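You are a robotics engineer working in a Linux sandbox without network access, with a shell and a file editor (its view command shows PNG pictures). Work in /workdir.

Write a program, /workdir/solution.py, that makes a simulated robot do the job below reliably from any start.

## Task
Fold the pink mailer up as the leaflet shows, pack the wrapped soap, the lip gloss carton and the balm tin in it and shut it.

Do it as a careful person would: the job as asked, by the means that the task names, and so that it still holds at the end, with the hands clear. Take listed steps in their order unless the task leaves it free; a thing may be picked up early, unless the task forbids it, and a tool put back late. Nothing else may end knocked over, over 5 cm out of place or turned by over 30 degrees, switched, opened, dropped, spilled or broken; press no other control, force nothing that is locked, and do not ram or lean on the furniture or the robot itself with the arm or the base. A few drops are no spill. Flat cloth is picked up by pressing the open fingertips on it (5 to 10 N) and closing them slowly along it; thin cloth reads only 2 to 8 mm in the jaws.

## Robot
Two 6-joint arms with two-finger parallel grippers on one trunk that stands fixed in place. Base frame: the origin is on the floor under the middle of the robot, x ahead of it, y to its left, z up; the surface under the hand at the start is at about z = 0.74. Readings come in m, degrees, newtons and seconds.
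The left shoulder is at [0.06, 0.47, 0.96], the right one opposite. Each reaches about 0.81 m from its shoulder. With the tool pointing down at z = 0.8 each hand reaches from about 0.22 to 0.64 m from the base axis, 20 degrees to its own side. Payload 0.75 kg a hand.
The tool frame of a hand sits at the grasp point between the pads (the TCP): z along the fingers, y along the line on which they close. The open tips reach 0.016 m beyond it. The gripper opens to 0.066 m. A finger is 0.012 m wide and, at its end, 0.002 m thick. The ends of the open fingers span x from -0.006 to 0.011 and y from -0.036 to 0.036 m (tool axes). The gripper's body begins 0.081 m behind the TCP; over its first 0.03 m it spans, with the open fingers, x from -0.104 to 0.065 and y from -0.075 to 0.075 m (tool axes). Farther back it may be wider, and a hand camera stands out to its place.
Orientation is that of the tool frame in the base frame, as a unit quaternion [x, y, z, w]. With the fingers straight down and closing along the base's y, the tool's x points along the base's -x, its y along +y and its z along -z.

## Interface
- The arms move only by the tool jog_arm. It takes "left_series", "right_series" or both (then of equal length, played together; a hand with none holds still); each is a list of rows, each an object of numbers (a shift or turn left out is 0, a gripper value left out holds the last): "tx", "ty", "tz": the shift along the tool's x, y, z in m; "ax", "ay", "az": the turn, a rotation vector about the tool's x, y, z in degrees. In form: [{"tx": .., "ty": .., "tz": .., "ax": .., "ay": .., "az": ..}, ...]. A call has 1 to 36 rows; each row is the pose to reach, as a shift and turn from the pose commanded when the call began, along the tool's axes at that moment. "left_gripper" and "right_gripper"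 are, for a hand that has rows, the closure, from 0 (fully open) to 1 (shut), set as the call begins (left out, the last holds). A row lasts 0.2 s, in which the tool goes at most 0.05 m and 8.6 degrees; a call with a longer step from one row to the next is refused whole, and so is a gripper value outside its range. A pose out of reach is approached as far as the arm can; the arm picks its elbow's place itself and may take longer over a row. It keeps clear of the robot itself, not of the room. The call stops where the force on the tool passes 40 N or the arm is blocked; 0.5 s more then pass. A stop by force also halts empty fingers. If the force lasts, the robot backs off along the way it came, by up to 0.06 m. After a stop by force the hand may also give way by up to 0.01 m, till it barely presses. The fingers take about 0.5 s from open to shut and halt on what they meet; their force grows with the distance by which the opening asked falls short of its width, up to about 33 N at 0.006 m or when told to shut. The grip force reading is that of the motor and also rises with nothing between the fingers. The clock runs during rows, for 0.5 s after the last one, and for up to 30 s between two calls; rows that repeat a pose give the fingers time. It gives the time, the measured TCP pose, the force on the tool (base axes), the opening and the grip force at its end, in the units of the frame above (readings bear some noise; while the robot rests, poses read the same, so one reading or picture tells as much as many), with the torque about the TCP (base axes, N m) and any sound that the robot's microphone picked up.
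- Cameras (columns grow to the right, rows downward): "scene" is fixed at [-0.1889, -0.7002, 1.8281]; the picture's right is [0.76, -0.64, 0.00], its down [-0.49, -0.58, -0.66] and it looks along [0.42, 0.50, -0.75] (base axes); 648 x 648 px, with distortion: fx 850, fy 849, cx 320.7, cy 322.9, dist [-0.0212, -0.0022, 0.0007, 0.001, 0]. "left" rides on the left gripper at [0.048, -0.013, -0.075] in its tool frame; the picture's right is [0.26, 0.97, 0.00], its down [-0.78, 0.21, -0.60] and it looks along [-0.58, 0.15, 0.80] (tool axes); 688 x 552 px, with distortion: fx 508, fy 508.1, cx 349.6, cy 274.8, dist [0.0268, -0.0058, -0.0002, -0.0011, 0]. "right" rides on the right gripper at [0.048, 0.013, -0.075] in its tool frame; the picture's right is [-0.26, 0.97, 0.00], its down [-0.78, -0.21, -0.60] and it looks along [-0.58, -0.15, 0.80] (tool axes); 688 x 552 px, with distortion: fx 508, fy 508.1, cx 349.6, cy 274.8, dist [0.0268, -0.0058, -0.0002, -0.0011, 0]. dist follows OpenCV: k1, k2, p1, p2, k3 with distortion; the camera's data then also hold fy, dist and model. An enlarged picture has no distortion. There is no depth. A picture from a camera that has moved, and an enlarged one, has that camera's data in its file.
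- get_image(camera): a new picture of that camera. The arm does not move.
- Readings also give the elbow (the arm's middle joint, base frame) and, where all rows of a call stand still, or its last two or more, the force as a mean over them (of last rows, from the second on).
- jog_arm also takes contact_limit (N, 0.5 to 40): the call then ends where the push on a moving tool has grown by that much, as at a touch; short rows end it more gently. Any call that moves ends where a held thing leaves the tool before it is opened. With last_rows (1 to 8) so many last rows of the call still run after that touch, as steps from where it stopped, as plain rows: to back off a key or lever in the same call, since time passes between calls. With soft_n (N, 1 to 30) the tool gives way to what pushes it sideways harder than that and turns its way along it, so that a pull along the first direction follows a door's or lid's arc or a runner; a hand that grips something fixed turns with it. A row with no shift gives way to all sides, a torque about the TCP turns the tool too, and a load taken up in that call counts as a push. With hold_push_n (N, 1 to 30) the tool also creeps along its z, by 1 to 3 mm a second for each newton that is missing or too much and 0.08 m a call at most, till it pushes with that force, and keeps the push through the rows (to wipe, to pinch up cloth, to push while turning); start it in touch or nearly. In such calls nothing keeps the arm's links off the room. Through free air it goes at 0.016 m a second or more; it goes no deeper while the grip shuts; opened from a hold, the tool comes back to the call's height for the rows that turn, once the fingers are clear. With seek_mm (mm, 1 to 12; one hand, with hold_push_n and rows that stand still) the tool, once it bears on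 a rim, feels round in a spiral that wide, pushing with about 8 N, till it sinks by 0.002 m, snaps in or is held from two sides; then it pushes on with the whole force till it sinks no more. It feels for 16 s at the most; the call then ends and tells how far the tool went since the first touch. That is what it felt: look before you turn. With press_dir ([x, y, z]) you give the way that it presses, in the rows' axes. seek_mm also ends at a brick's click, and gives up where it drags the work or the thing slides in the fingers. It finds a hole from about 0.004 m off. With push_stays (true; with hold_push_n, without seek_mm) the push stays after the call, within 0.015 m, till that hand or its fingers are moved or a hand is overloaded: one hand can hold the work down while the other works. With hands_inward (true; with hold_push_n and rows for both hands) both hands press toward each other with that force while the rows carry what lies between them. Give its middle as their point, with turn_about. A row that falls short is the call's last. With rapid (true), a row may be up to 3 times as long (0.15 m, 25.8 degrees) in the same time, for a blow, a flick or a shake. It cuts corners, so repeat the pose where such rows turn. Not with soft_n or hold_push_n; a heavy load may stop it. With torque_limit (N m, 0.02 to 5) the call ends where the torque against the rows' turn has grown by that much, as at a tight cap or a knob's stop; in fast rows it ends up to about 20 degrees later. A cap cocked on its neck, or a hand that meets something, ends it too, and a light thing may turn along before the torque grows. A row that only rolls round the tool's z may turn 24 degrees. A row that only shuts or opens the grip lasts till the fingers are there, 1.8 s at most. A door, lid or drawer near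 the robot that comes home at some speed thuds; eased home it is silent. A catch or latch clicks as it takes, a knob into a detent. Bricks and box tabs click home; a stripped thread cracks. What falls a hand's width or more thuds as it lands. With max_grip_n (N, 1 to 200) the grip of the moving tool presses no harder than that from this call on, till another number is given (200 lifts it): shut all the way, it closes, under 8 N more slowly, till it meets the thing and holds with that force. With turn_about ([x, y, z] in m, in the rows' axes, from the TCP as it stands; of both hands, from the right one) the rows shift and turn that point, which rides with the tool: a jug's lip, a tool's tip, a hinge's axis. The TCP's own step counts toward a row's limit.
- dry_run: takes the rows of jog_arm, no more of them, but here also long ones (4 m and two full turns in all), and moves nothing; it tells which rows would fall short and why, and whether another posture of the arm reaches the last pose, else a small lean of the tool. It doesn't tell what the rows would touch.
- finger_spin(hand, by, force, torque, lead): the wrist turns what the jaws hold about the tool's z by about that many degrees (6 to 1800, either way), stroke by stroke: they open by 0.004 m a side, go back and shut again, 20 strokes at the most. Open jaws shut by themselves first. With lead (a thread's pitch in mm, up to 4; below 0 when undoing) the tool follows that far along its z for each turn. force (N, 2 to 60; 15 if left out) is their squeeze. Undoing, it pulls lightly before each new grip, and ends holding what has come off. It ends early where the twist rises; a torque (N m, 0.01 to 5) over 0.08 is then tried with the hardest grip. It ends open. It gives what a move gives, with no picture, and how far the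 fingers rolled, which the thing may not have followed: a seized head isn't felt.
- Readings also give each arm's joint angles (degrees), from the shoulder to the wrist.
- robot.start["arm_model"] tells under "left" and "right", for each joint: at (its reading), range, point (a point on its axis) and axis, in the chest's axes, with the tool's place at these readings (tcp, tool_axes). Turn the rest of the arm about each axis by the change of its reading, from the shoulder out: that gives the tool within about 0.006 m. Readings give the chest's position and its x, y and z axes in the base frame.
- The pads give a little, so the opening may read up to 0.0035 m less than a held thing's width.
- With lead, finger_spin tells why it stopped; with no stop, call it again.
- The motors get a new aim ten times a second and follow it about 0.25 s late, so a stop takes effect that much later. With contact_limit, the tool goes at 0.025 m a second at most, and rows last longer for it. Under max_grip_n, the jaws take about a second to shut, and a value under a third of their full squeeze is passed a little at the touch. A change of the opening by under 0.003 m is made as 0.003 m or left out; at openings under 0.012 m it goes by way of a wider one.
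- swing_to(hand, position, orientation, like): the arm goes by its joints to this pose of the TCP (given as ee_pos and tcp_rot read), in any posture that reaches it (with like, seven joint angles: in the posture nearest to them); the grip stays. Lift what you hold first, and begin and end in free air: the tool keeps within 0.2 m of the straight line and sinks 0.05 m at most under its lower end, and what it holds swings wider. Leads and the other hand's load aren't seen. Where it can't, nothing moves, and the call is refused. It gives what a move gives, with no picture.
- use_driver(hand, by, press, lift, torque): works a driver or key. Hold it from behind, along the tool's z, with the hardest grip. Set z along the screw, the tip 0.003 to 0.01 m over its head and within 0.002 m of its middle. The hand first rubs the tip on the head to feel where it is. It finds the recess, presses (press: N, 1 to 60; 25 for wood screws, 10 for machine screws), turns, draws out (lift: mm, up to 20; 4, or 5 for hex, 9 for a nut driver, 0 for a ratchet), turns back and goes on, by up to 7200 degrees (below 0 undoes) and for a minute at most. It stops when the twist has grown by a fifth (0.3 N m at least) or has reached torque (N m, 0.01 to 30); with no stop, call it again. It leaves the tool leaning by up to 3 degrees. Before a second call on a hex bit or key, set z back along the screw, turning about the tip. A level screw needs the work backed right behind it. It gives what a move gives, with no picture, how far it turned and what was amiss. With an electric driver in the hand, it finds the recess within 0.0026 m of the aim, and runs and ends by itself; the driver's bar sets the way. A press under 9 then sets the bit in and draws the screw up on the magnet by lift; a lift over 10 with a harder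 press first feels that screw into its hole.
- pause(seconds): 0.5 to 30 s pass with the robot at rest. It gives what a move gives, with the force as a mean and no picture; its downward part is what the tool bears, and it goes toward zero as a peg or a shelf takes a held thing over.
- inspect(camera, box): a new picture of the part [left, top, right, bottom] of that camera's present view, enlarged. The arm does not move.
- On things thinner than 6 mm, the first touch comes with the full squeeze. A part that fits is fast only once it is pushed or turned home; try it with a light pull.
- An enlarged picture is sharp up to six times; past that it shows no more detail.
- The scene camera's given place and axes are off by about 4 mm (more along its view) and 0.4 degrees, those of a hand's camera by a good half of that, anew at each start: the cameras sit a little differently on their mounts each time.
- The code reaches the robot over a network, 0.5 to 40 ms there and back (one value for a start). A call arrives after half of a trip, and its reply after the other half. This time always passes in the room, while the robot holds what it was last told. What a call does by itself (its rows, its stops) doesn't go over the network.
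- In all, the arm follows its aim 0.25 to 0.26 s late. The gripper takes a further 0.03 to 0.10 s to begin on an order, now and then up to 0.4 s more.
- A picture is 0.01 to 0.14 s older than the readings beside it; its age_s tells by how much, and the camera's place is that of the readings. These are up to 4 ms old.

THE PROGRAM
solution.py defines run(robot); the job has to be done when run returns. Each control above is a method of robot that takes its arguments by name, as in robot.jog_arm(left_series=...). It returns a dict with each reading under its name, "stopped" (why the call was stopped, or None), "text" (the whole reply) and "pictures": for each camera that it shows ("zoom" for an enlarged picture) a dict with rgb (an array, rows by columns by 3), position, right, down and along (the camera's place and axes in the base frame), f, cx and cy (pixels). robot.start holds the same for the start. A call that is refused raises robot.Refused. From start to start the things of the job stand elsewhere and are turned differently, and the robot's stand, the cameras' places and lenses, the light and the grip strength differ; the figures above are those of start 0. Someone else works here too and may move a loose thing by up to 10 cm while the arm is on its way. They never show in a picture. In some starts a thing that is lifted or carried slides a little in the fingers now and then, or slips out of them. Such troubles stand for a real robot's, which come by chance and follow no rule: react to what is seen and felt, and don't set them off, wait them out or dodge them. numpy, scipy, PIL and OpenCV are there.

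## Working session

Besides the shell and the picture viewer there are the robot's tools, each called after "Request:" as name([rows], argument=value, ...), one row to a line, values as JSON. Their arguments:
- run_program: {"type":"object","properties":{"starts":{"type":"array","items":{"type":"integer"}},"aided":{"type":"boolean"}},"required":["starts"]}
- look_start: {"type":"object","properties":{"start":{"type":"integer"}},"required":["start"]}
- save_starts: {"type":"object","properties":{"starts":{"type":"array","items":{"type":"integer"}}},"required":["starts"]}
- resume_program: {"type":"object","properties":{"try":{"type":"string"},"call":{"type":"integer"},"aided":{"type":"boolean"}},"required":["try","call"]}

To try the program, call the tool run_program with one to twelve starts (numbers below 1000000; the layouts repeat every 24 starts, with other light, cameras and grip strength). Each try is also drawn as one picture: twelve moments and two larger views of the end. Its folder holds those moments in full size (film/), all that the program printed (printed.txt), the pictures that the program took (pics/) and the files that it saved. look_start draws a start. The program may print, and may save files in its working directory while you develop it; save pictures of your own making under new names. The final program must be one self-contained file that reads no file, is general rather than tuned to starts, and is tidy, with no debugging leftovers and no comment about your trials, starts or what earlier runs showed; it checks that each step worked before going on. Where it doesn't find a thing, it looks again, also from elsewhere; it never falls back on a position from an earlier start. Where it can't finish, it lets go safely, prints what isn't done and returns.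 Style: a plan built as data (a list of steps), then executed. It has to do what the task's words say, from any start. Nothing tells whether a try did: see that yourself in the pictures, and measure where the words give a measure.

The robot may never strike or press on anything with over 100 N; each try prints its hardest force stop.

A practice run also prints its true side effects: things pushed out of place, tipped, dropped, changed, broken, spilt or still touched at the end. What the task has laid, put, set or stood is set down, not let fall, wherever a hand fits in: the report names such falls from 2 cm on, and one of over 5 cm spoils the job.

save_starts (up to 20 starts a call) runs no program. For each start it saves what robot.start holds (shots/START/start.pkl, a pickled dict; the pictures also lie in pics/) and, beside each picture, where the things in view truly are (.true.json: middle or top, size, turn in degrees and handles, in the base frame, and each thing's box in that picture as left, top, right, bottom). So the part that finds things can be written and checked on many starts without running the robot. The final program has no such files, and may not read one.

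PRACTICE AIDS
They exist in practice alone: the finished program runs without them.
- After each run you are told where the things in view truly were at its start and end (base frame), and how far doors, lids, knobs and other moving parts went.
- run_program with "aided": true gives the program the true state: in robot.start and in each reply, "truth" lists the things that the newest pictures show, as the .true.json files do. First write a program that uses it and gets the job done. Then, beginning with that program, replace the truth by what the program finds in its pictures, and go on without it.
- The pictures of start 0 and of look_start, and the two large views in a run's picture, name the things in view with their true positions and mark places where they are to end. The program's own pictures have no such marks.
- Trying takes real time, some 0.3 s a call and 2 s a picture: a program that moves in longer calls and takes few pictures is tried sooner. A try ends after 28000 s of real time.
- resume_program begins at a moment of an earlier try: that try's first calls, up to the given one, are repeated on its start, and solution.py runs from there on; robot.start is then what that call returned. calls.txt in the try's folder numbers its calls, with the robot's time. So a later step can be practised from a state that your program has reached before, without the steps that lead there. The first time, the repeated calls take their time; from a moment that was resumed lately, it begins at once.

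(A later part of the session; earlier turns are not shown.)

```bash
cd /workdir; cat src/10_geometry.py src/20_arm.py
```

```text
import re

import cv2
import numpy as np
from scipy import ndimage
from scipy.optimize import least_squares
from scipy.sparse.csgraph import dijkstra
from scipy.spatial import ConvexHull
from scipy.spatial.transform import Rotation

# Lengths are in metres and angles in degrees unless a name says otherwise.
MM = 0.001
TABLE = 0.74
HANDS = ("left", "right")
SENSE = {"left": -1, "right": 1}
OTHER = {"left": "right", "right": "left"}
EX, EY, EZ = np.eye(3)


class Trouble(Exception):
    """A step that could not be done."""


# ---------------------------------------------------------------- geometry

def unit(v):
    v = np.asarray(v, float)
    return v / np.linalg.norm(v)


def turn(axis, degrees):
    return cv2.Rodrigues(np.asarray(axis, float) * np.radians(degrees))[0]


def pose(R, p=(0, 0, 0)):
    T = np.eye(4)
    T[:3, :3], T[:3, 3] = R, p
    return T


def shift(x=0.0, y=0.0, z=0.0):
    return pose(np.eye(3), (x, y, z))


def flat(x, y, yaw, z=0.0):
    return pose(turn(EZ, yaw), (x, y, z))


def yaw_of(T):
    return np.degrees(np.arctan2(T[1, 0], T[0, 0]))


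def inv(T):
    return pose(T[:3, :3].T, -T[:3, :3].T @ T[:3, 3])


def apply(T, points):
    return np.asarray(points, float) @ T[:3, :3].T + T[:3, 3]


def twist(x):
    """The pose of a shift (m) and a rotation vector (radians)."""
    return pose(cv2.Rodrigues(np.array(x[3:6], float))[0], x[:3])


def rotvec(R):
    return Rotation.from_matrix(R[:3, :3]).as_rotvec()


def apart(A, B):
    """Distance and angle between two poses."""
    cosine = (np.trace(A[:3, :3].T @ B[:3, :3]) - 1) / 2
    return np.linalg.norm(A[:3, 3] - B[:3, 3]), np.degrees(np.arccos(np.clip(cosine, -1, 1)))


def blend(A, B, s):
    R = A[:3, :3] @ cv2.Rodrigues(rotvec(A[:3, :3].T @ B[:3, :3]) * s)[0]
    return pose(R, A[:3, 3] * (1 - s) + B[:3, 3] * s)


def wrap(degrees, period=360):
    return (degrees + period / 2) % period - period / 2


def soften(r):
    """Residuals under a Cauchy loss."""
    return np.sign(r) * np.sqrt(np.log1p(r * r))


def facing(heading, tilt, roll=0.0):
    """Tool axes: fingers tilted from straight down toward a heading, then rolled.

    With no roll the jaws close along a level line and the camera is underneath."""
    return turn(EZ, heading) @ turn(EY, 180 - tilt) @ turn(EZ, roll)


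# ---------------------------------------------------------------- one arm

UPPER_ARM, FOREARM, WRIST_TO_TCP, ELBOW_BEND = 0.3059, 0.3, 0.1997, 11.23
JOINT_LOW = np.array([-172, -100, 16, -165, -100, -162.0])
JOINT_HIGH = np.array([172, 67.5, 172, 165, 122, 162.0])
JOINT_FRICTION = np.array([0.15, 0.57, 0.4, 0.13, 0.25, 0.1])    # degrees of lag
JOINT_DRAG = np.array([0.0, 0.09, 0.0, 0.0, 0.0, 0.0])           # more lag, per N m of weight
JOINT_SAG = np.array([0.0, 0.215, 0.12, 0.4, 0.4, 0.0])          # degrees per N m of weight
JOINT_GIVE = np.array([0.4, 0.19, 0.15, 0.6, 0.6, 2.0])          # degrees per N m of push
FULL_OPENING = 0.066
TIP_X, TIP_Z = 0.0032, 0.0159
FINGER_BALLS = np.array([(3, 1.5, 11, 5), (2, 5, -2, 9), (1, 9, -18, 14), (0, 15, -38, 21), (0, 15, -60, 25)]) * MM
HAND_BALLS = np.array([*[(0, y, -81, 23) for y in (-58, -29, 0, 29, 58)], (43, 10, -86, 29), (43, -10, -86, 29),
                       (0, 0, -120, 41), (0, 0, -160, 41), (-48, 0, -122, 24), (-84, 0, -108, 30)]) * MM
FOREARM_BALLS = 7


def tip(finger=0, opening=FULL_OPENING):
    """The end of a finger (-1 or 1 along the tool's y; 0 is between them), in tool axes."""
    return np.array([TIP_X, finger * opening / 2, TIP_Z])


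class Arm:
    """Kinematics of an arm, with what has been learnt of its offsets and friction."""

    push = np.zeros(3)                     # the force that the fingertips are to press with

    def __init__(self, name):
        self.name = name
        self.sense = -1 if name == "left" else 1
        self.shoulder = np.array([0.06, -0.47 * self.sense, 0.96])
        self.offset = np.zeros(6)          # true joint angles less their readings
        self.camera = np.eye(4)            # the camera's true pose in the tool frame
        self.bias = np.zeros((2, 6))       # lag that the model misses, going down and up
        self.lead = np.zeros(6)            # the way that each joint was last driven
        self.joints = self.aim = self.command = None
        self.opening = FULL_OPENING

    def chain(self, q):
        """The joints' axes, points on them and the tool's pose."""
        R1 = turn(EZ, self.sense * q[0])
        elbow = self.shoulder + R1 @ turn(EY, q[1] + ELBOW_BEND)[:, 2] * UPPER_ARM
        R2 = R1 @ turn(EY, q[1] + q[2])
        wrist = elbow + R2[:, 2] * FOREARM
        R3 = R2 @ turn(EZ, self.sense * q[3])
        R = R3 @ turn(EY, q[4]) @ turn(EZ, self.sense * q[5])
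        axes = np.array([self.sense * EZ, R1[:, 1], R1[:, 1],
                         self.sense * R2[:, 2], R3[:, 1], self.sense * R[:, 2]])
        points = np.array([self.shoulder, self.shoulder, elbow, wrist, wrist, wrist])
        return axes, points, pose(R, wrist + R[:, 2] * WRIST_TO_TCP)

    def tool(self, q=None):
        return self.chain(self.joints if q is None else q)[2]

    def jacobian(self, q):
        """Shift of the TCP for a degree of each joint."""
        axes, points, T = self.chain(q)
        return np.cross(axes, T[:3, 3] - points).T * np.radians(1)

    def solve(self, T):
        """Joint angles for a tool pose, or None where it is out of reach."""
        w = T[:3, 3] - WRIST_TO_TCP * T[:3, 2] - self.shoulder
        d = np.linalg.norm(w)
        if not 0.05 < d < UPPER_ARM + FOREARM:
            return None
        heading = np.degrees(np.arctan2(w[1], w[0]))
        bend = np.degrees(np.arccos((d * d - UPPER_ARM ** 2 - FOREARM ** 2) / (2 * UPPER_ARM * FOREARM)))
        lean = np.degrees(np.arctan2(np.hypot(w[0], w[1]), w[2])
                          - np.arccos((d * d + UPPER_ARM ** 2 - FOREARM ** 2) / (2 * UPPER_ARM * d)))
        R = (turn(EZ, heading) @ turn(EY, lean + bend)).T @ T[:3, :3]
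        roll, pitch, spin = np.degrees([np.arctan2(R[1, 2], R[0, 2]), np.arccos(np.clip(R[2, 2], -1, 1)),
                                        np.arctan2(R[2, 1], -R[2, 0])])
        return np.array([self.sense * heading, lean - ELBOW_BEND, bend + ELBOW_BEND,
                         self.sense * roll, pitch, self.sense * spin])

    def margin(self, T):
        """Degrees that a pose leaves to the joints' limits and to a straight wrist."""
        q = self.solve(T)
        if q is None:
            return -90.0
        q = q - self.offset
        return min((q - JOINT_LOW).min(), (JOINT_HIGH - q).min(), q[4] - 8)

    def body(self, q, opening=FULL_OPENING):
        """Balls that stand for the hand and the forearm: rows of a centre and a radius."""
        _, points, T = self.chain(q)
        balls = np.vstack([FINGER_BALLS + (0, opening / 2, 0, 0), FINGER_BALLS * (1, -1, 1, 1) - (0, opening / 2, 0, 0), HAND_BALLS])
        balls[:, :3] = apply(T, balls[:, :3])
        return np.vstack([balls, np.linspace([*points[3], 0.036], [*points[2], 0.05], FOREARM_BALLS)])

    def weight_torque(self, q):
        axes, points, T = self.chain(q)
        masses = ((0.79, 0.3 * points[1] + 0.7 * points[2], 1), (0.73, (points[2] + points[3]) / 2, 2),
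                  (0.115, points[3] + 0.04 * T[:3, 2], 4), (0.6, apply(T, (-0.015, 0, -0.1)), 5))
        torque = np.zeros(6)
        for mass, centre, last in masses:
            lever = centre - points[:last + 1]
            torque[:last + 1] += 9.81 * mass * (lever[:, 0] * axes[:last + 1, 1] - lever[:, 1] * axes[:last + 1, 0])
        return torque

    def order(self, q, lead):
        """The pose to command for the joints to come to rest at q when driven the ways of lead."""
        up = (lead + 1) / 2
        weight = self.weight_torque(q)
        lag = JOINT_SAG * weight - (JOINT_FRICTION + JOINT_DRAG * abs(weight)) * lead
        lag += self.bias[0] * (1 - up) + self.bias[1] * up - JOINT_GIVE * np.degrees(self.jacobian(q).T @ self.push)
        return self.tool(q - self.offset - lag)

    def read(self, reply):
        """Take the joints from a reply, refined by the finer reading of the TCP."""
        q = np.array(reply[self.name + "_joint angles"], float)[[0, 1, 3, 4, 5, 6]]
        J = self.jacobian(q)
        miss = np.array(reply[self.name + "_ee_pos"]) - self.tool(q)[:3, 3]
        q += J.T @ np.linalg.solve(J @ J.T + np.eye(3) * (0.12 * MM / 0.05) ** 2, miss)
        self.joints = q + self.offset
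        self.opening = reply[self.name + "_opening"]

    def rest(self):
        """The robot holds the arm where it is read."""
        self.command = self.tool(self.joints - self.offset)
        self.aim, self.lead, self.push = self.joints.copy(), np.zeros(6), np.zeros(3)

    def learn(self, moved):
        """Take up the lag seen after a move through free air."""
        for j in np.flatnonzero((abs(self.lead) > 0.99) & moved):
            self.bias[int(self.lead[j] > 0), j] += np.clip(0.85 * (self.joints[j] - self.aim[j]), -0.5, 0.5)
        self.bias = np.clip(self.bias, -0.8, 0.8)


# ---------------------------------------------------------------- both arms

class Rig:
    """Moves both arms along paths of true tool poses."""

    def __init__(self, robot):
        self.robot, self.clicks = robot, 0
        self.arms = {name: Arm(name) for name in HANDS}
        self.note(robot.start)
        for arm in self.arms.values():
            arm.rest()
            arm.camera = inv(arm.command) @ camera_pose(robot.start["pictures"][arm.name])

    def note(self, reply):
        self.reply = reply
        self.clicks += sum(line.count("click") for line in reply.get("text", "").splitlines() if line.startswith("heard"))
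        for arm in self.arms.values():
            arm.read(reply)

    def anchor(self, names=HANDS):
        """Make the commanded poses known."""
        for arm in (self.arms[name] for name in names):
            self.note(self.robot.swing_to(
                hand=arm.name, position=arm.command[:3, 3].tolist(),
                orientation=Rotation.from_matrix(arm.command[:3, :3]).as_quat().tolist()))

    def picture(self, camera):
        return self.robot.get_image(camera=camera)["pictures"][camera]

    def send(self, orders, jaws, **options):
        """Play commanded poses; tell whether they ran to their end."""
        while any(orders.values()):
            call, played = dict(options), 36
            for name, poses in orders.items():
                steps = [inv(self.arms[name].command) @ T for T in poses[:played]]
                call[name + "_series"] = [
                    dict(zip(("tx", "ty", "tz", "ax", "ay", "az"), [*S[:3, 3].tolist(), *np.degrees(rotvec(S)).tolist()]))
                    for S in steps]
                if name in jaws:
                    call[name + "_gripper"] = float(np.clip(1 - jaws[name] / FULL_OPENING, 0, 1))
            self.note(self.robot.jog_arm(**call))
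            stop = self.reply["stopped"] or ""
            if "held thing left" in stop:
                row = re.search(r"row (\d+)", stop)
                played = min(int(row.group(1)) if row else 1, len(steps))
                orders = self.rejoin({name: poses[played - 1:] for name, poses in orders.items()})
            elif "commanded pose is now the measured" in stop:
                idle = {name: [arm.command] for name, arm in self.arms.items() if name not in orders and arm.push.any()}
                rows = self.rejoin(idle, moved=[name for name in HANDS if name not in idle])
                if idle:
                    self.send({name: rows[name] for name in idle}, {})
                return False
            elif "out of reach" in self.reply["text"]:
                self.recover(orders)
                return False
            else:
                for name, poses in orders.items():
                    self.arms[name].command = poses[:played][-1]
                orders = {name: poses[played:] for name, poses in orders.items()}
        return True

    def rejoin(self, rest, moved=()):
        """After a stop, the orders that lead both hands back to the rest of their way."""
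        kept = {arm: (arm.aim, arm.lead, arm.push) for name, arm in self.arms.items() if name not in moved}
        count = max([1, *map(len, rest.values())])
        rest = {name: rest.get(name, [arm.command] * count) for name, arm in self.arms.items()}
        self.recover(HANDS)
        for arm, state in kept.items():
            arm.aim, arm.lead, arm.push = state
        orders = {name: [arm.command] for name, arm in self.arms.items()}
        self.extend(orders, {name: poses[0] for name, poses in rest.items()})
        return {name: orders[name][1:] + rest[name][1:] for name in HANDS}

    def recover(self, names):
        """After a stop, take up from where the hands are."""
        for arm in (self.arms[name] for name in names):
            arm.rest()
            arm.command = arm.order(arm.aim, arm.lead)
        try:
            self.anchor(names)
        except self.robot.Refused:
            for name in names:
                self.arms[name].rest()

    def play(self, tracks, jaws=None, pushes=None, wait=0, free=False, **options):
        """Follow rows of true joint angles, leading each joint by its friction."""
        jaws, pushes = jaws or {}, pushes or {}
        arms = [self.arms[name] for name in set(tracks) | set(jaws)]
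        count = max([len(rows) for rows in tracks.values()] + [1])
        before = {arm.name: arm.joints.copy() for arm in arms}
        orders = {arm.name: [arm.command] for arm in arms}
        for k in range(count):
            goals, leads = {}, {}
            for arm in arms:
                rows = tracks.get(arm.name, [arm.aim])
                goals[arm] = rows[min(k, len(rows) - 1)]
                leads[arm] = np.clip(arm.lead + (goals[arm] - arm.aim) / 0.04, -1, 1)
            if any(abs(leads[arm] - arm.lead)[1:3].max() > 1 for arm in arms):
                self.extend(orders, {arm.name: arm.order(arm.aim, leads[arm]) for arm in arms})
            for arm in arms:
                arm.bias *= np.exp(-abs(goals[arm] - arm.aim) / 25)
                arm.aim, arm.lead = goals[arm], leads[arm]
                arm.push = pushes[arm.name][k] if arm.name in pushes else arm.push
            self.extend(orders, {arm.name: arm.order(arm.aim, arm.lead) for arm in arms})
        done = self.send({name: poses[1:] + poses[-1:] * wait for name, poses in orders.items()}, jaws, **options)
        if done and free:
            for arm in arms:
                arm.learn(abs(arm.joints - before[arm.name]) > 0.15)
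        return done

    @staticmethod
    def extend(orders, poses):
        """Add one pose for each hand, in as many rows as the longest step needs."""
        gaps = [apart(orders[name][-1], T) for name, T in poses.items()]
        count = int(max(max(d / 0.047, a / 8.0) for d, a in gaps)) + 1
        for name, T in poses.items():
            last = orders[name][-1]
            orders[name] += [blend(last, T, (k + 1) / count) for k in range(count)]

    def reach(self, name, T):
        q = self.arms[name].solve(T)
        if q is None:
            raise Trouble(f"a pose is out of the {name} hand's reach")
        return q

    def line(self, ways, speed=0.05, forces=None, **options):
        """Go straight through the poses given for each hand, pushing with the forces given for them."""
        ways = {name: [way] if isinstance(way, np.ndarray) else list(way) for name, way in ways.items()}
        at = {name: self.arms[name].tool(self.arms[name].aim) for name in ways}
        tracks, pushes = {name: [] for name in ways}, {name: [self.arms[name].push] for name in forces or {}}
        for k in range(max(map(len, ways.values()))):
            to = {name: way[min(k, len(way) - 1)] for name, way in ways.items()}
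            longest = max(max(d, a * 0.0015) for d, a in (apart(at[name], to[name]) for name in ways))
            count = int(longest / (0.2 * speed) + 0.8) or 1
            for name in ways:
                tracks[name] += [self.reach(name, blend(at[name], to[name], (i + 1) / count)) for i in range(count)]
            for name, rows in pushes.items():
                rows += list(np.linspace(rows[-1], forces[name][k], count + 1)[1:])
            at = to
        return self.play(tracks, pushes={name: rows[1:] for name, rows in pushes.items()}, **options)

    def glide(self, ways, **options):
        """Go through the poses given for each hand by turning the joints evenly."""
        ways = {name: [way] if isinstance(way, np.ndarray) else list(way) for name, way in ways.items()}
        at = {name: self.arms[name].aim for name in ways}
        tracks = {name: [] for name in ways}
        legs = max(map(len, ways.values()))
        for k in range(legs):
            to = {name: self.reach(name, way[min(k, len(way) - 1)]) for name, way in ways.items()}
            count = int(max((abs(to[name] - at[name]) / (3.5, 3.5, 4.5, 6, 6, 7)).max() for name in ways)) + 1
            shares = list((np.arange(count) + 1) / count)
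            if k == legs - 1:
                shares[-1:] = [1 - 0.4 / count, 1 - 0.1 / count, 1]
            for name in ways:
                tracks[name] += [at[name] + (to[name] - at[name]) * s for s in shares]
            at = to
        return self.play(tracks, **{"free": True, **options})

    def settle(self, *names, within=0.6 * MM):
        """Correct hands that stand in free air until they are where they were sent."""
        for _ in range(4):
            orders = {}
            for arm in (self.arms[name] for name in names):
                miss, J = arm.aim - arm.joints, arm.jacobian(arm.aim)
                if np.linalg.norm(J @ miss) > within:
                    wrong = np.linalg.norm(J, axis=0) * abs(miss) > within / 3
                    arm.lead[wrong] = np.sign(miss[wrong])
                    orders[arm.name] = wrong
            if not orders:
                return
            self.play({name: [self.arms[name].aim] for name in orders})
            for name, wrong in orders.items():
                self.arms[name].learn(wrong)

    def press(self, forces):
        """Have hands that touch something press down on it from where they are."""
        orders = {}
        for name, force in forces.items():
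            arm = self.arms[name]
            first, start = arm.push, arm.tool(arm.aim)
            start[2, 3] = arm.tool()[2, 3]
            arm.aim, orders[name] = self.reach(name, start), []
            for share in (0.25, 0.5, 0.75, 1, 1):
                arm.push = first * (1 - share) - EZ * force * share
                orders[name].append(arm.order(arm.aim, arm.lead))
        return self.send(orders, {})

    def jaws(self, openings, wait=3, **options):
        return self.play({}, jaws=openings, wait=wait, **options)
```

```bash
cd /workdir; cat src/60_steps.py
```

```text
# ---------------------------------------------------------------- the steps

SETTING_TIME = 9                           # seconds that a crease is held to make it stay

# Where the mailer lies for each part of the work, so that both hands reach it: x, y and yaw.
WALL_STATION = (0.37, 0.185, -45)
TURNING_PLACE = (0.37, 0.25)
EAR_STATION = {"left": (0.40, 0.22, -95), "right": (0.39, 0.22, 88)}
ROLL_STATION = (0.37, 0.11, -88)
PACKING_STATION = (0.35, 0.10, -27)


HANDLES = {"left lid wing": (-136, 192), "left back ear": (-145, 86)}    # where flaps are taken at their edges


def spanning(flap, roll, angle, height, opening):
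    """The tool pose with one fingertip on the card and the other outside a flap's edge, tilted by an angle."""
    R, (u, v) = facing(180, angle, roll), HANDLES[flap]
    return pose(R, np.array([u + 62, v, height]) * MM - R @ tip(int(np.sign(R[0, 1])), opening * MM))


def scooping(flap, inside, height):
    """The tool pose with the lower finger so far inside a flap's edge."""
    R, (u, v) = facing(0, 52, -90), HANDLES[flap]
    return fingertip((u + inside, v, height), R, -int(np.sign(R[2, 1])), 30)


def holding(flap, wall=0, angle=38, lean=0):
    return pinching(flap, {"back wall": wall, flap: angle}, HANDLES[flap][1], 30, -90, lean)


def lift_ease(job, flap, roll, box=None):
    return job.ease("left", [spanning(flap, roll, *way, 66) for way in ((-2, 70), (-2, 0), (35, 0), (35, 60))], box)


def take_ease(job, flap, box=None):
    return job.ease("left", [scooping(flap, -16, 45), scooping(flap, -16, 3), holding(flap)], box)


def lift_flap(job, flap):
    """Pinch a flap between its edge and the card, and bend it up far enough to get a finger under it."""
    def span(*way):
        return spanning(flap, roll, *way)
    if job.angles[flap] > 12:
        return
    roll = max((-90, 90), key=lambda roll: lift_ease(job, flap, roll) - roll / 30)
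    job.go("left", span(-2, 40, 66), opening=66)
    job.confirm()
    job.look_closely("left")
    job.line("left", span(-2, 8, 66), free=True)
    job.rig.settle("left")
    job.look_closely("left")
    job.line("left", span(-2, 1, 66), speed=0.012)
    job.rig.press({"left": 18})
    height = 1 + (job.at("left")[2, 3] - span(-2, 1, 66)[2, 3]) / MM
    job.line("left", span(-2, height, 61), opening=0, max_grip_n=9, wait=2, speed=0.012)
    job.note("pinch")
    job.line("left", *[span(angle, height, 61) for angle in (10, 20, 28, 35)], speed=0.03)
    job.note("bent")
    job.wait(2)
    job.line("left", span(35, height + 2, 66), forces=np.zeros(3), opening=66, max_grip_n=200, wait=1)
    job.line("left", span(35, 45, 66))
    job.angles[flap] = 17


def take_flap(job, flap):
    """Slide a finger under a lifted flap and grip it."""
    job.go("left", scooping(flap, -16, 40), opening=30)
    job.line("left", scooping(flap, -14, 3), free=True)
    job.line("left", scooping(flap, 22, 4))
    job.line("left", holding(flap), opening=0, wait=3)
    job.note("gripped")
    job.check_grip("left", flap)


def leave_flap(job, flap):
    job.jaws("left", 30)
    job.line("left", scooping(flap, 15, 8), scooping(flap, -16, 10), scooping(flap, -16, 40), speed=0.1)
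    job.angles[flap] = 19


def on_free_table(job, T):
    """A pose of the flat blank, shifted away from the leaflet and the board as far as needed."""
    corners = np.insert(OUTLINE, 2, 0, 1)
    far = max(apply(job.box, corners)[:, 0].max(), job.bounds[0] + 0.02)
    return shift(min(0, far - apply(T, corners)[:, 0].max()), max(0, -0.015 - apply(T, corners)[:, 1].min())) @ T


def slide_blank(job, flap, goal):
    start = on_free_table(job, job.box)
    way = [on_free_table(job, blend(start, goal, s)) for s in np.linspace(0, 1, 9)[:-1]]
    job.rig.line({"left": [up(3) @ T @ holding(flap) for T in way] + [goal @ holding(flap)]}, speed=0.06)
    job.box = goal
    job.note("there")


def fetch_blank(job):
    """Where the hand cannot get at the lid's wing, slide the blank by an ear to where it can."""
    wing, ear = HANDLES

    def wing_ease(box):
        return min(max(lift_ease(job, wing, roll, box) for roll in (-90, 90)), take_ease(job, wing, box))
    if wing_ease(job.box) > 11:
        return
    places = [on_free_table(job, job.place((x, y, yaw))) for x in (0.37, 0.39) for y in (0.15, 0.19, 0.23) for yaw in (-72, -66, -60, -54)]
    goal = max(places, key=lambda box: min(wing_ease(box), take_ease(job, ear, box) + 4))
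    job.note(f"goal {goal[:2,3]*1000} {yaw_of(goal):.0f} {wing_ease(goal):.0f} {take_ease(job, ear, goal):.0f}")
    lift_flap(job, ear)
    take_flap(job, ear)
    slide_blank(job, ear, goal)
    leave_flap(job, ear)


def rock_blank(job):
    """Start the back wall's crease by the wing, then lay the lid down so that the floor tips up."""
    wing = "left lid wing"

    def grip(wall):
        return holding(wing, wall, *between(wall, [(0, 38, 0), (15, 34, -25), (35, 25, -55), (60, 15, -72), (120, 10, -72)]))
    take_flap(job, wing)
    slide_blank(job, wing, flat(*WALL_STATION, job.box[2, 3]))
    job.hold_down("right", (65, -25), facing(job.bearing("right", 65, -25), 42), 22)
    walls = np.linspace(0, 105, 17)[1:]
    job.line("left", *map(grip, walls), forces=[3 * panel_poses({"back wall": wall})["lid"][:3, 2] for wall in walls], speed=0.08)
    job.note(105)
    job.wait(4)
    job.line("left", grip(90), grip(75), grip(62), holding(wing, 55, 18, -55), holding(wing, 48, 20, -40),
             holding(wing, 44, 22, -28), forces=np.zeros(3), speed=0.1)
    job.let_up("right")
    job.angles["back wall"] = 44
    job.park("right")
    job.line("left", *[holding(wing, wall, 42 - wall / 2.2, -28) for wall in (34, 24, 14, 5)], speed=0.08)
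    job.note("laid")
    job.rock = 44
    leave_flap(job, wing)


def raise_front_wall(job):
    rock = job.rock

    def grip(angle, rock=0.0, height=30):
        return rocked(rock) @ pinching("front wall", {"front wall": angle}, 25, height, 90, 5)
    job.go("left", grip(0, rock, 90), opening=66)
    job.line("left", grip(0, rock))
    job.jaws("left", 0)
    job.line("left", *[grip(60 * s, rock * (1 - s)) for s in np.linspace(0, 1, 7)[1:]],
             *[grip(angle) for angle in np.linspace(60, 140, 9)[1:]], forces=-3 * EZ, speed=0.07)
    job.wait(SETTING_TIME)
    job.line("left", *[grip(angle) for angle in (128, 116, 104, 92, 84)], forces=np.zeros(3), speed=0.07)
    job.jaws("left", 40)
    job.angles["front wall"], job.rock = 75, 0
    job.line("left", grip(84, height=85), speed=0.1)


def raise_back_wall(job):
    def contact(angle, gap=0.0):
        heading, tilt, u, v = between(angle, [(45, -58, 88, -40, 195), (90, -58, 65, 15, 175), (118, -58, 40, 25, 160),
                                              (132, -58, 22, 25, 125), (140, -58, 12, 25, 108)])
        return pushing("lid", {"back wall": angle, "lid": 3 * (v > 122)}, (u, v), facing(heading, tilt, -90), gap=gap)
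    first = job.angles["back wall"]
    job.hold_down("right", (160, -25), facing(job.bearing("right", 160, -25) + 13, 37), 24)
    job.go("left", contact(first, 18)[0], opening=0)
    job.push_through("left", [contact(angle) for angle in np.linspace(first, 140, 15)], 5)
    job.push_through("left", [contact(140)], 8)
    job.note(140)
    job.wait(SETTING_TIME)
    job.push_through("left", [contact(angle) for angle in np.linspace(140, 70, 8)], 1)
    job.angles["back wall"] = 86
    job.let_up("right")


def turn_mailer(job, station):
    start, station, arm = job.box, job.place(station), job.rig.arms["left"]
    place = TURNING_PLACE if job.angles["left outer wall"] < 45 else (start[:2, 3] + station[:2, 3]) / 2
    options = []
    for roll in (90, -90):
        grip = pinching("front wall", job.angles, 0, 25, roll)
        for change in (yaw_of(station) - yaw_of(start)) % 360 - np.array([0, 360]):
            way = [flat(*place, yaw_of(start) + change * s, start[2, 3] + 0.008) for s in np.linspace(0, 1, 13)]
            way = [up(8) @ start, *way, up(8) @ station, station]
            options.append((min(25, *[arm.margin(T @ grip) for T in way]) - abs(change) / 60, grip, way))
    _, grip, way = max(options, key=lambda option: option[0])
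    job.go("left", back(grip, 60), opening=40)
    job.line("left", grip)
    job.jaws("left", 0)
    job.rig.line({"left": [T @ grip for T in way]}, speed=0.08)
    job.box = station
    job.jaws("left", 40)
    job.line("left", back(grip, 50), speed=0.12)


def inward(side, swing=0.0):
    """The heading across the mailer from one of its sides, swung toward the lid."""
    return 90 + SENSE[side] * (90 - swing)


def fold_ears(job, side):
    sense = SENSE[side]

    def contact(wall, angle, gap=0.0):
        ear = f"{side} {wall} ear"
        swing, = between(angle, [(0, -8), (90, 10), (140, 15)] if wall == "back" else [(0, 10), (140, 0)])
        tilt, height = between(angle, [(25, 55, 30), (70, 46, 20)])
        spot = (sense * 136, (59.5 + height) * (1 if wall == "back" else -1))
        return pushing(ear, {**job.angles, ear: angle}, spot, facing(inward(side, swing), tilt, -90 * sense), gap=gap)
    job.hold_down("right", (-sense * 145, -8), facing(inward(OTHER[side], 0), 32), 18)
    for wall in ("back", "front"):
        start = contact(wall, 0, 14)[0]
        job.go("left", shift(sense * 0.025) @ start, opening=0)
        job.line("left", start, speed=0.08)
        job.push_through("left", [contact(wall, angle) for angle in np.linspace(0, 143, 11)], 3.5)
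        job.note(143)
        job.wait(SETTING_TIME)
        job.push_through("left", [contact(wall, angle) for angle in np.linspace(130, 65, 5)], 0)
        job.angles[f"{side} {wall} ear"] = 85
        job.line("left", up(15) @ shift(sense * 0.03) @ job.at("left"), speed=0.12)
    job.let_up("right")


def straighten_lid(job):
    """Stand the back wall upright and flatten the wing, so that the side walls pass."""
    def grip(wall, wing):
        return pinching("left lid wing", {**job.angles, "back wall": wall, "left lid wing": wing}, 190, 28, -90, -25)
    first = grip(job.angles["back wall"], job.angles["left lid wing"])
    job.hold_down("right", (145, -8), facing(180, 32), 20)
    job.go("left", back(first, 45), opening=60)
    job.line("left", first)
    job.jaws("left", 0)
    job.line("left", grip(90, 5), grip(99, -10), grip(99, -27), speed=0.06)
    job.note("pushed")
    job.wait(3)
    job.line("left", grip(96, -12), grip(88, -3), speed=0.05)
    job.jaws("left", 40)
    job.line("left", back(job.at("left"), 45), speed=0.12)
    job.angles.update({"back wall": 87, "left lid wing": 0})
    job.let_up("right")


def side_angles(side, outer, roll=0.0):
    return {f"{side} outer wall": outer, f"{side} wall top": 0.55 * roll, f"{side} inner wall": 0.45 * roll}


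def roll_side(job, side, station):
    sense, holder, clicks = SENSE[side], OTHER[side], job.rig.clicks

    def grip(angle):
        return pinching("front wall", {"front wall": angle}, -sense * 35, 30, -90 * sense, -22 * sense)

    def axes(tilt, lean):
        return turn(EX, lean) @ facing(inward(side), tilt, 90 * sense)

    def contact(outer, roll=0.0, opening=0.0):
        R = axes(*between(outer + roll, [(15, 46, 0), (45, 55, 0), (90, 36, 0), (135, 22, 10), (180, 12, 22)]))
        return pushing(f"{side} inner wall", side_angles(side, outer, roll), (sense * 207, -8), R,
                       int(np.sign(-sense * R[0, 1])), opening)

    def astride(opening, height, tilt=0):
        return fingertip((sense * (94.5 - opening / 2), -5, height), turn(EY, sense * tilt) @ axes(0, 22))
    first = job.angles["front wall"]
    job.go(holder, back(grip(first), 55), opening=40)
    job.line(holder, grip(first))
    job.jaws(holder, 0)
    edge = 95 if job.angles[f"{holder} outer wall"] > 45 else 227
    rise = np.degrees(np.arcsin(62 / (227 + edge)))

    def tipped(share):
        return shift(-sense * edge * MM) @ pose(turn(EY, -sense * rise * share)) @ shift(sense * edge * MM) @ grip(first)
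    under = contact(14)[0]
    job.go(side, up(15) @ shift(sense * 0.055) @ under, opening=0)
    job.line(holder, tipped(0.5), tipped(1))
    job.line(side, under)
    job.move({holder: [tipped(0.3), tipped(0), grip(91)], side: [under, contact(16)[0], contact(16)[0]]},
             forces={holder: [0 * EZ, -8 * EZ, -18 * EZ]})
    job.push_through(side, [contact(angle) for angle in np.linspace(20, 90, 8)], 2.5)
    job.note(90)
    if station is not None:
        held = {hand: job.at(hand) for hand in HANDS}
        job.line(holder, held[holder], forces=-10 * EZ)
        station = job.place(station)
        way = [inv(job.box) @ blend(job.box, station, s) for s in (0.25, 0.5, 0.75, 1)]
        job.move({hand: [T @ held[hand] for T in way] for hand in HANDS})
        job.box = station
        job.line(holder, held[holder], forces=-18 * EZ)
    for opening in (22, 44, 66):
        job.line(side, contact(90, opening / 4, opening)[0], opening=opening)
    job.push_through(side, [contact(90, roll, 66) for roll in (30, 45, 60, 75, 90, 100)], 6)
    job.note(100)
    job.line(side, contact(90, 115, 56)[0], opening=56)
    for _ in range(3):
        for opening, height in ((46, 42), (36, 38), (26, 35), (17, 35)):
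            job.line(side, astride(opening, height), opening=opening, forces=-2 * EZ, wait=1)
        job.line(side, astride(9, 35, 4), opening=0, max_grip_n=14, forces=np.zeros(3), wait=5)
        job.note('comb')
        for tilt in (-9, 4) * 4:
            if job.rig.clicks == clicks:
                job.jaws(side, 0, max_grip_n=200 if tilt < 0 else 8)
                job.line(side, astride(9, 33, tilt), forces=-11 * EZ, speed=0.01, wait=4)
                job.note(tilt)
        job.line(side, astride(9, 33), forces=np.zeros(3), opening=26, max_grip_n=200, wait=2)
        if job.rig.clicks > clicks:
            break
    job.line(side, back(astride(9, 33), 55), speed=0.1)
    job.line(holder, grip(90), forces=np.zeros(3))
    job.jaws(holder, 30)
    job.line(holder, back(grip(90), 55), speed=0.12)
    if job.rig.clicks == clicks:
        raise Trouble(f"the {side} wall's tabs did not click home")
    job.angles.update(side_angles(side, 90, 180), **{"front wall": 87})


def fold_wing(job, side):
    sense, holder, wing = SENSE[side], OTHER[side], f"{side} lid wing"
    grip = pinching("front wall", {"front wall": 90}, -sense * 12, 28, -90 * sense, -20 * sense)

    def contact(angle, gap=0.0):
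        swing, = between(angle, [(0, -20), (60, -5), (150, 15)])
        return pushing(wing, {**job.angles, wing: angle}, (sense * 126, 180), facing(inward(side, swing), 66, 90 * sense), gap=gap)
    job.go(holder, up(55) @ grip, opening=40)
    job.line(holder, grip)
    job.jaws(holder, 0)
    job.line(holder, grip, forces=-12 * EZ)
    start = contact(-5, 12)[0]
    job.go(side, back(start, 35), opening=0)
    job.line(side, start, speed=0.08)
    job.push_through(side, [contact(angle) for angle in np.linspace(0, 150, 11)], 5)
    job.wait(SETTING_TIME)
    job.push_through(side, [contact(angle) for angle in np.linspace(130, 65, 5)], 0)
    job.angles[wing] = 88
    job.line(side, back(job.at(side), 45), speed=0.12)
    job.line(holder, grip, forces=np.zeros(3))
    job.jaws(holder, 30)
    job.line(holder, up(55) @ grip, speed=0.12)


ITEMS = {  # width across the jaws (mm), squeeze (N), where it is lowered and where it is let go (u, mm)
    "soap": (48, 12, -22, -24), "carton": (22, 6, 30, -11), "tin": (48, 12, 42, 40)}
PACKING_TILT, GRIP_HEIGHT = 29, 11


def pack(job, item):
    width, squeeze, lowered, left_at = ITEMS[item]
    rig, arm = job.rig, job.rig.arms["right"]
    x, y, yaw = job.find(item)

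    def grasp(heading, tilt, height=0):
        return flat(x, y, heading, TABLE) @ fingertip((4, 0, GRIP_HEIGHT + height), facing(0, tilt))

    def merit(heading, tilt):
        margin = min(16, *[arm.margin(grasp(heading, tilt, height)) for height in (0, 40, 120)])
        return margin + tilt / 3 - abs(wrap(heading - yaw, 180)) / 15 - abs(arm.solve(grasp(heading, tilt))[5]) / 40 if margin > 0 else -99
    headings = yaw + (np.arange(0, 360, 15) if item == "tin" else np.array([0, 180]))
    heading, tilt = max(((h, t) for h in headings for t in PACKING_TILT - np.array([0, 7, 14, 21])), key=lambda way: merit(*way))
    job.travel("right", grasp(heading, tilt, 50), opening=66)
    rig.line({"right": grasp(heading, tilt)}, free=True)
    job.grip("right", squeeze)
    rig.line({"right": grasp(heading, tilt, 40)})

    def inside(u, height, v=6):
        return fingertip((u, v, 12 + height), turn(EY, -u / 3.6) @ facing(90, PACKING_TILT))
    rig.glide({"right": [grasp(heading, tilt, 85), job.box @ inside(0, 90, -30)]})
    job.line("right", inside(lowered, 80), inside(lowered, 3), inside(left_at, 0), speed=0.04)
    job.jaws("right", width + 7, max_grip_n=200)
    job.line("right", inside(left_at, 25), inside(left_at / 2, 80), speed=0.08)


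def crease_tuck(job):
    def grip(angle, height=28):
        return pinching("tuck flap", {**job.angles, "lid": -2, "tuck flap": angle}, -25, height, -90, 30)
    job.go("left", back(grip(0), 45), opening=40)
    job.line("left", grip(0))
    job.jaws("left", 0)
    job.line("left", grip(0), forces=-7 * EZ)
    job.line("left", *map(grip, np.linspace(13, 104, 8)), speed=0.07)
    job.wait(SETTING_TIME)
    job.line("left", *[grip(angle) for angle in (90, 78, 66)], forces=np.zeros(3), speed=0.07)
    job.jaws("left", 30)
    job.line("left", back(grip(66), 45), speed=0.1)
    job.angles["tuck flap"] = 62


def shut_lid(job):
    def astride(lid, tuck, reach=32):
        poses = panel_poses({**job.angles, "lid": lid, "tuck flap": tuck})
        ends = apply(poses["lid"], (0, (237 - reach) * MM, 0)), apply(poses["tuck flap"], (0, (237 + reach) * MM, 0))
        R = facing(90, lid + tuck / 2 - 90, 90)
        return pose(R, np.mean(ends, 0) - R @ tip(0)), np.linalg.norm(ends[0] - ends[1]) / MM
    lid, tuck = job.angles["lid"], job.angles["tuck flap"]
    T, opening = astride(lid, tuck)
    job.go("left", back(T, 40), opening=opening)
    job.line("left", T)
    for lid, tuck in ((2, 78), (6, 92), (12, 105), (20, 118), (35, 118), (48, 118), (58, 118), (68, 116)):
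        T, opening = astride(lid, tuck)
        job.line("left", T, opening=opening - 3, forces=-4 * EZ, speed=0.03)
    job.note("in")
    for lid, tilt, opening in ((70, 28, 44), (73, 15, 58), (78, 5, 66), (84, 0, 66), (90, 0, 66)):
        R = facing(90, tilt, 90)
        T, way = pushing("lid", {**job.angles, "lid": lid}, (0, 205), R, int(np.sign(R[1, 1])), opening)
        job.line("left", T, opening=opening, forces=way * 5, speed=0.04)
    job.rig.press({"left": 12})
    job.wait(SETTING_TIME)
    job.let_up("left")
    job.angles.update({"lid": 90, "tuck flap": 90})


PLAN = [
    (fetch_blank,),
    (lift_flap, "left lid wing"),
    (rock_blank,),
    (raise_front_wall,),
    (raise_back_wall,),
    (turn_mailer, EAR_STATION["right"]),
    (fold_ears, "right"),
    (turn_mailer, EAR_STATION["left"]),
    (fold_ears, "left"),
    (straighten_lid,),
    (roll_side, "right", ROLL_STATION),
    (roll_side, "left", None),
    (fold_wing, "left"),
    (fold_wing, "right"),
    (turn_mailer, PACKING_STATION),
    (pack, "soap"),
    (pack, "carton"),
    (pack, "tin"),
    (crease_tuck,),
    (shut_lid,),
]
```

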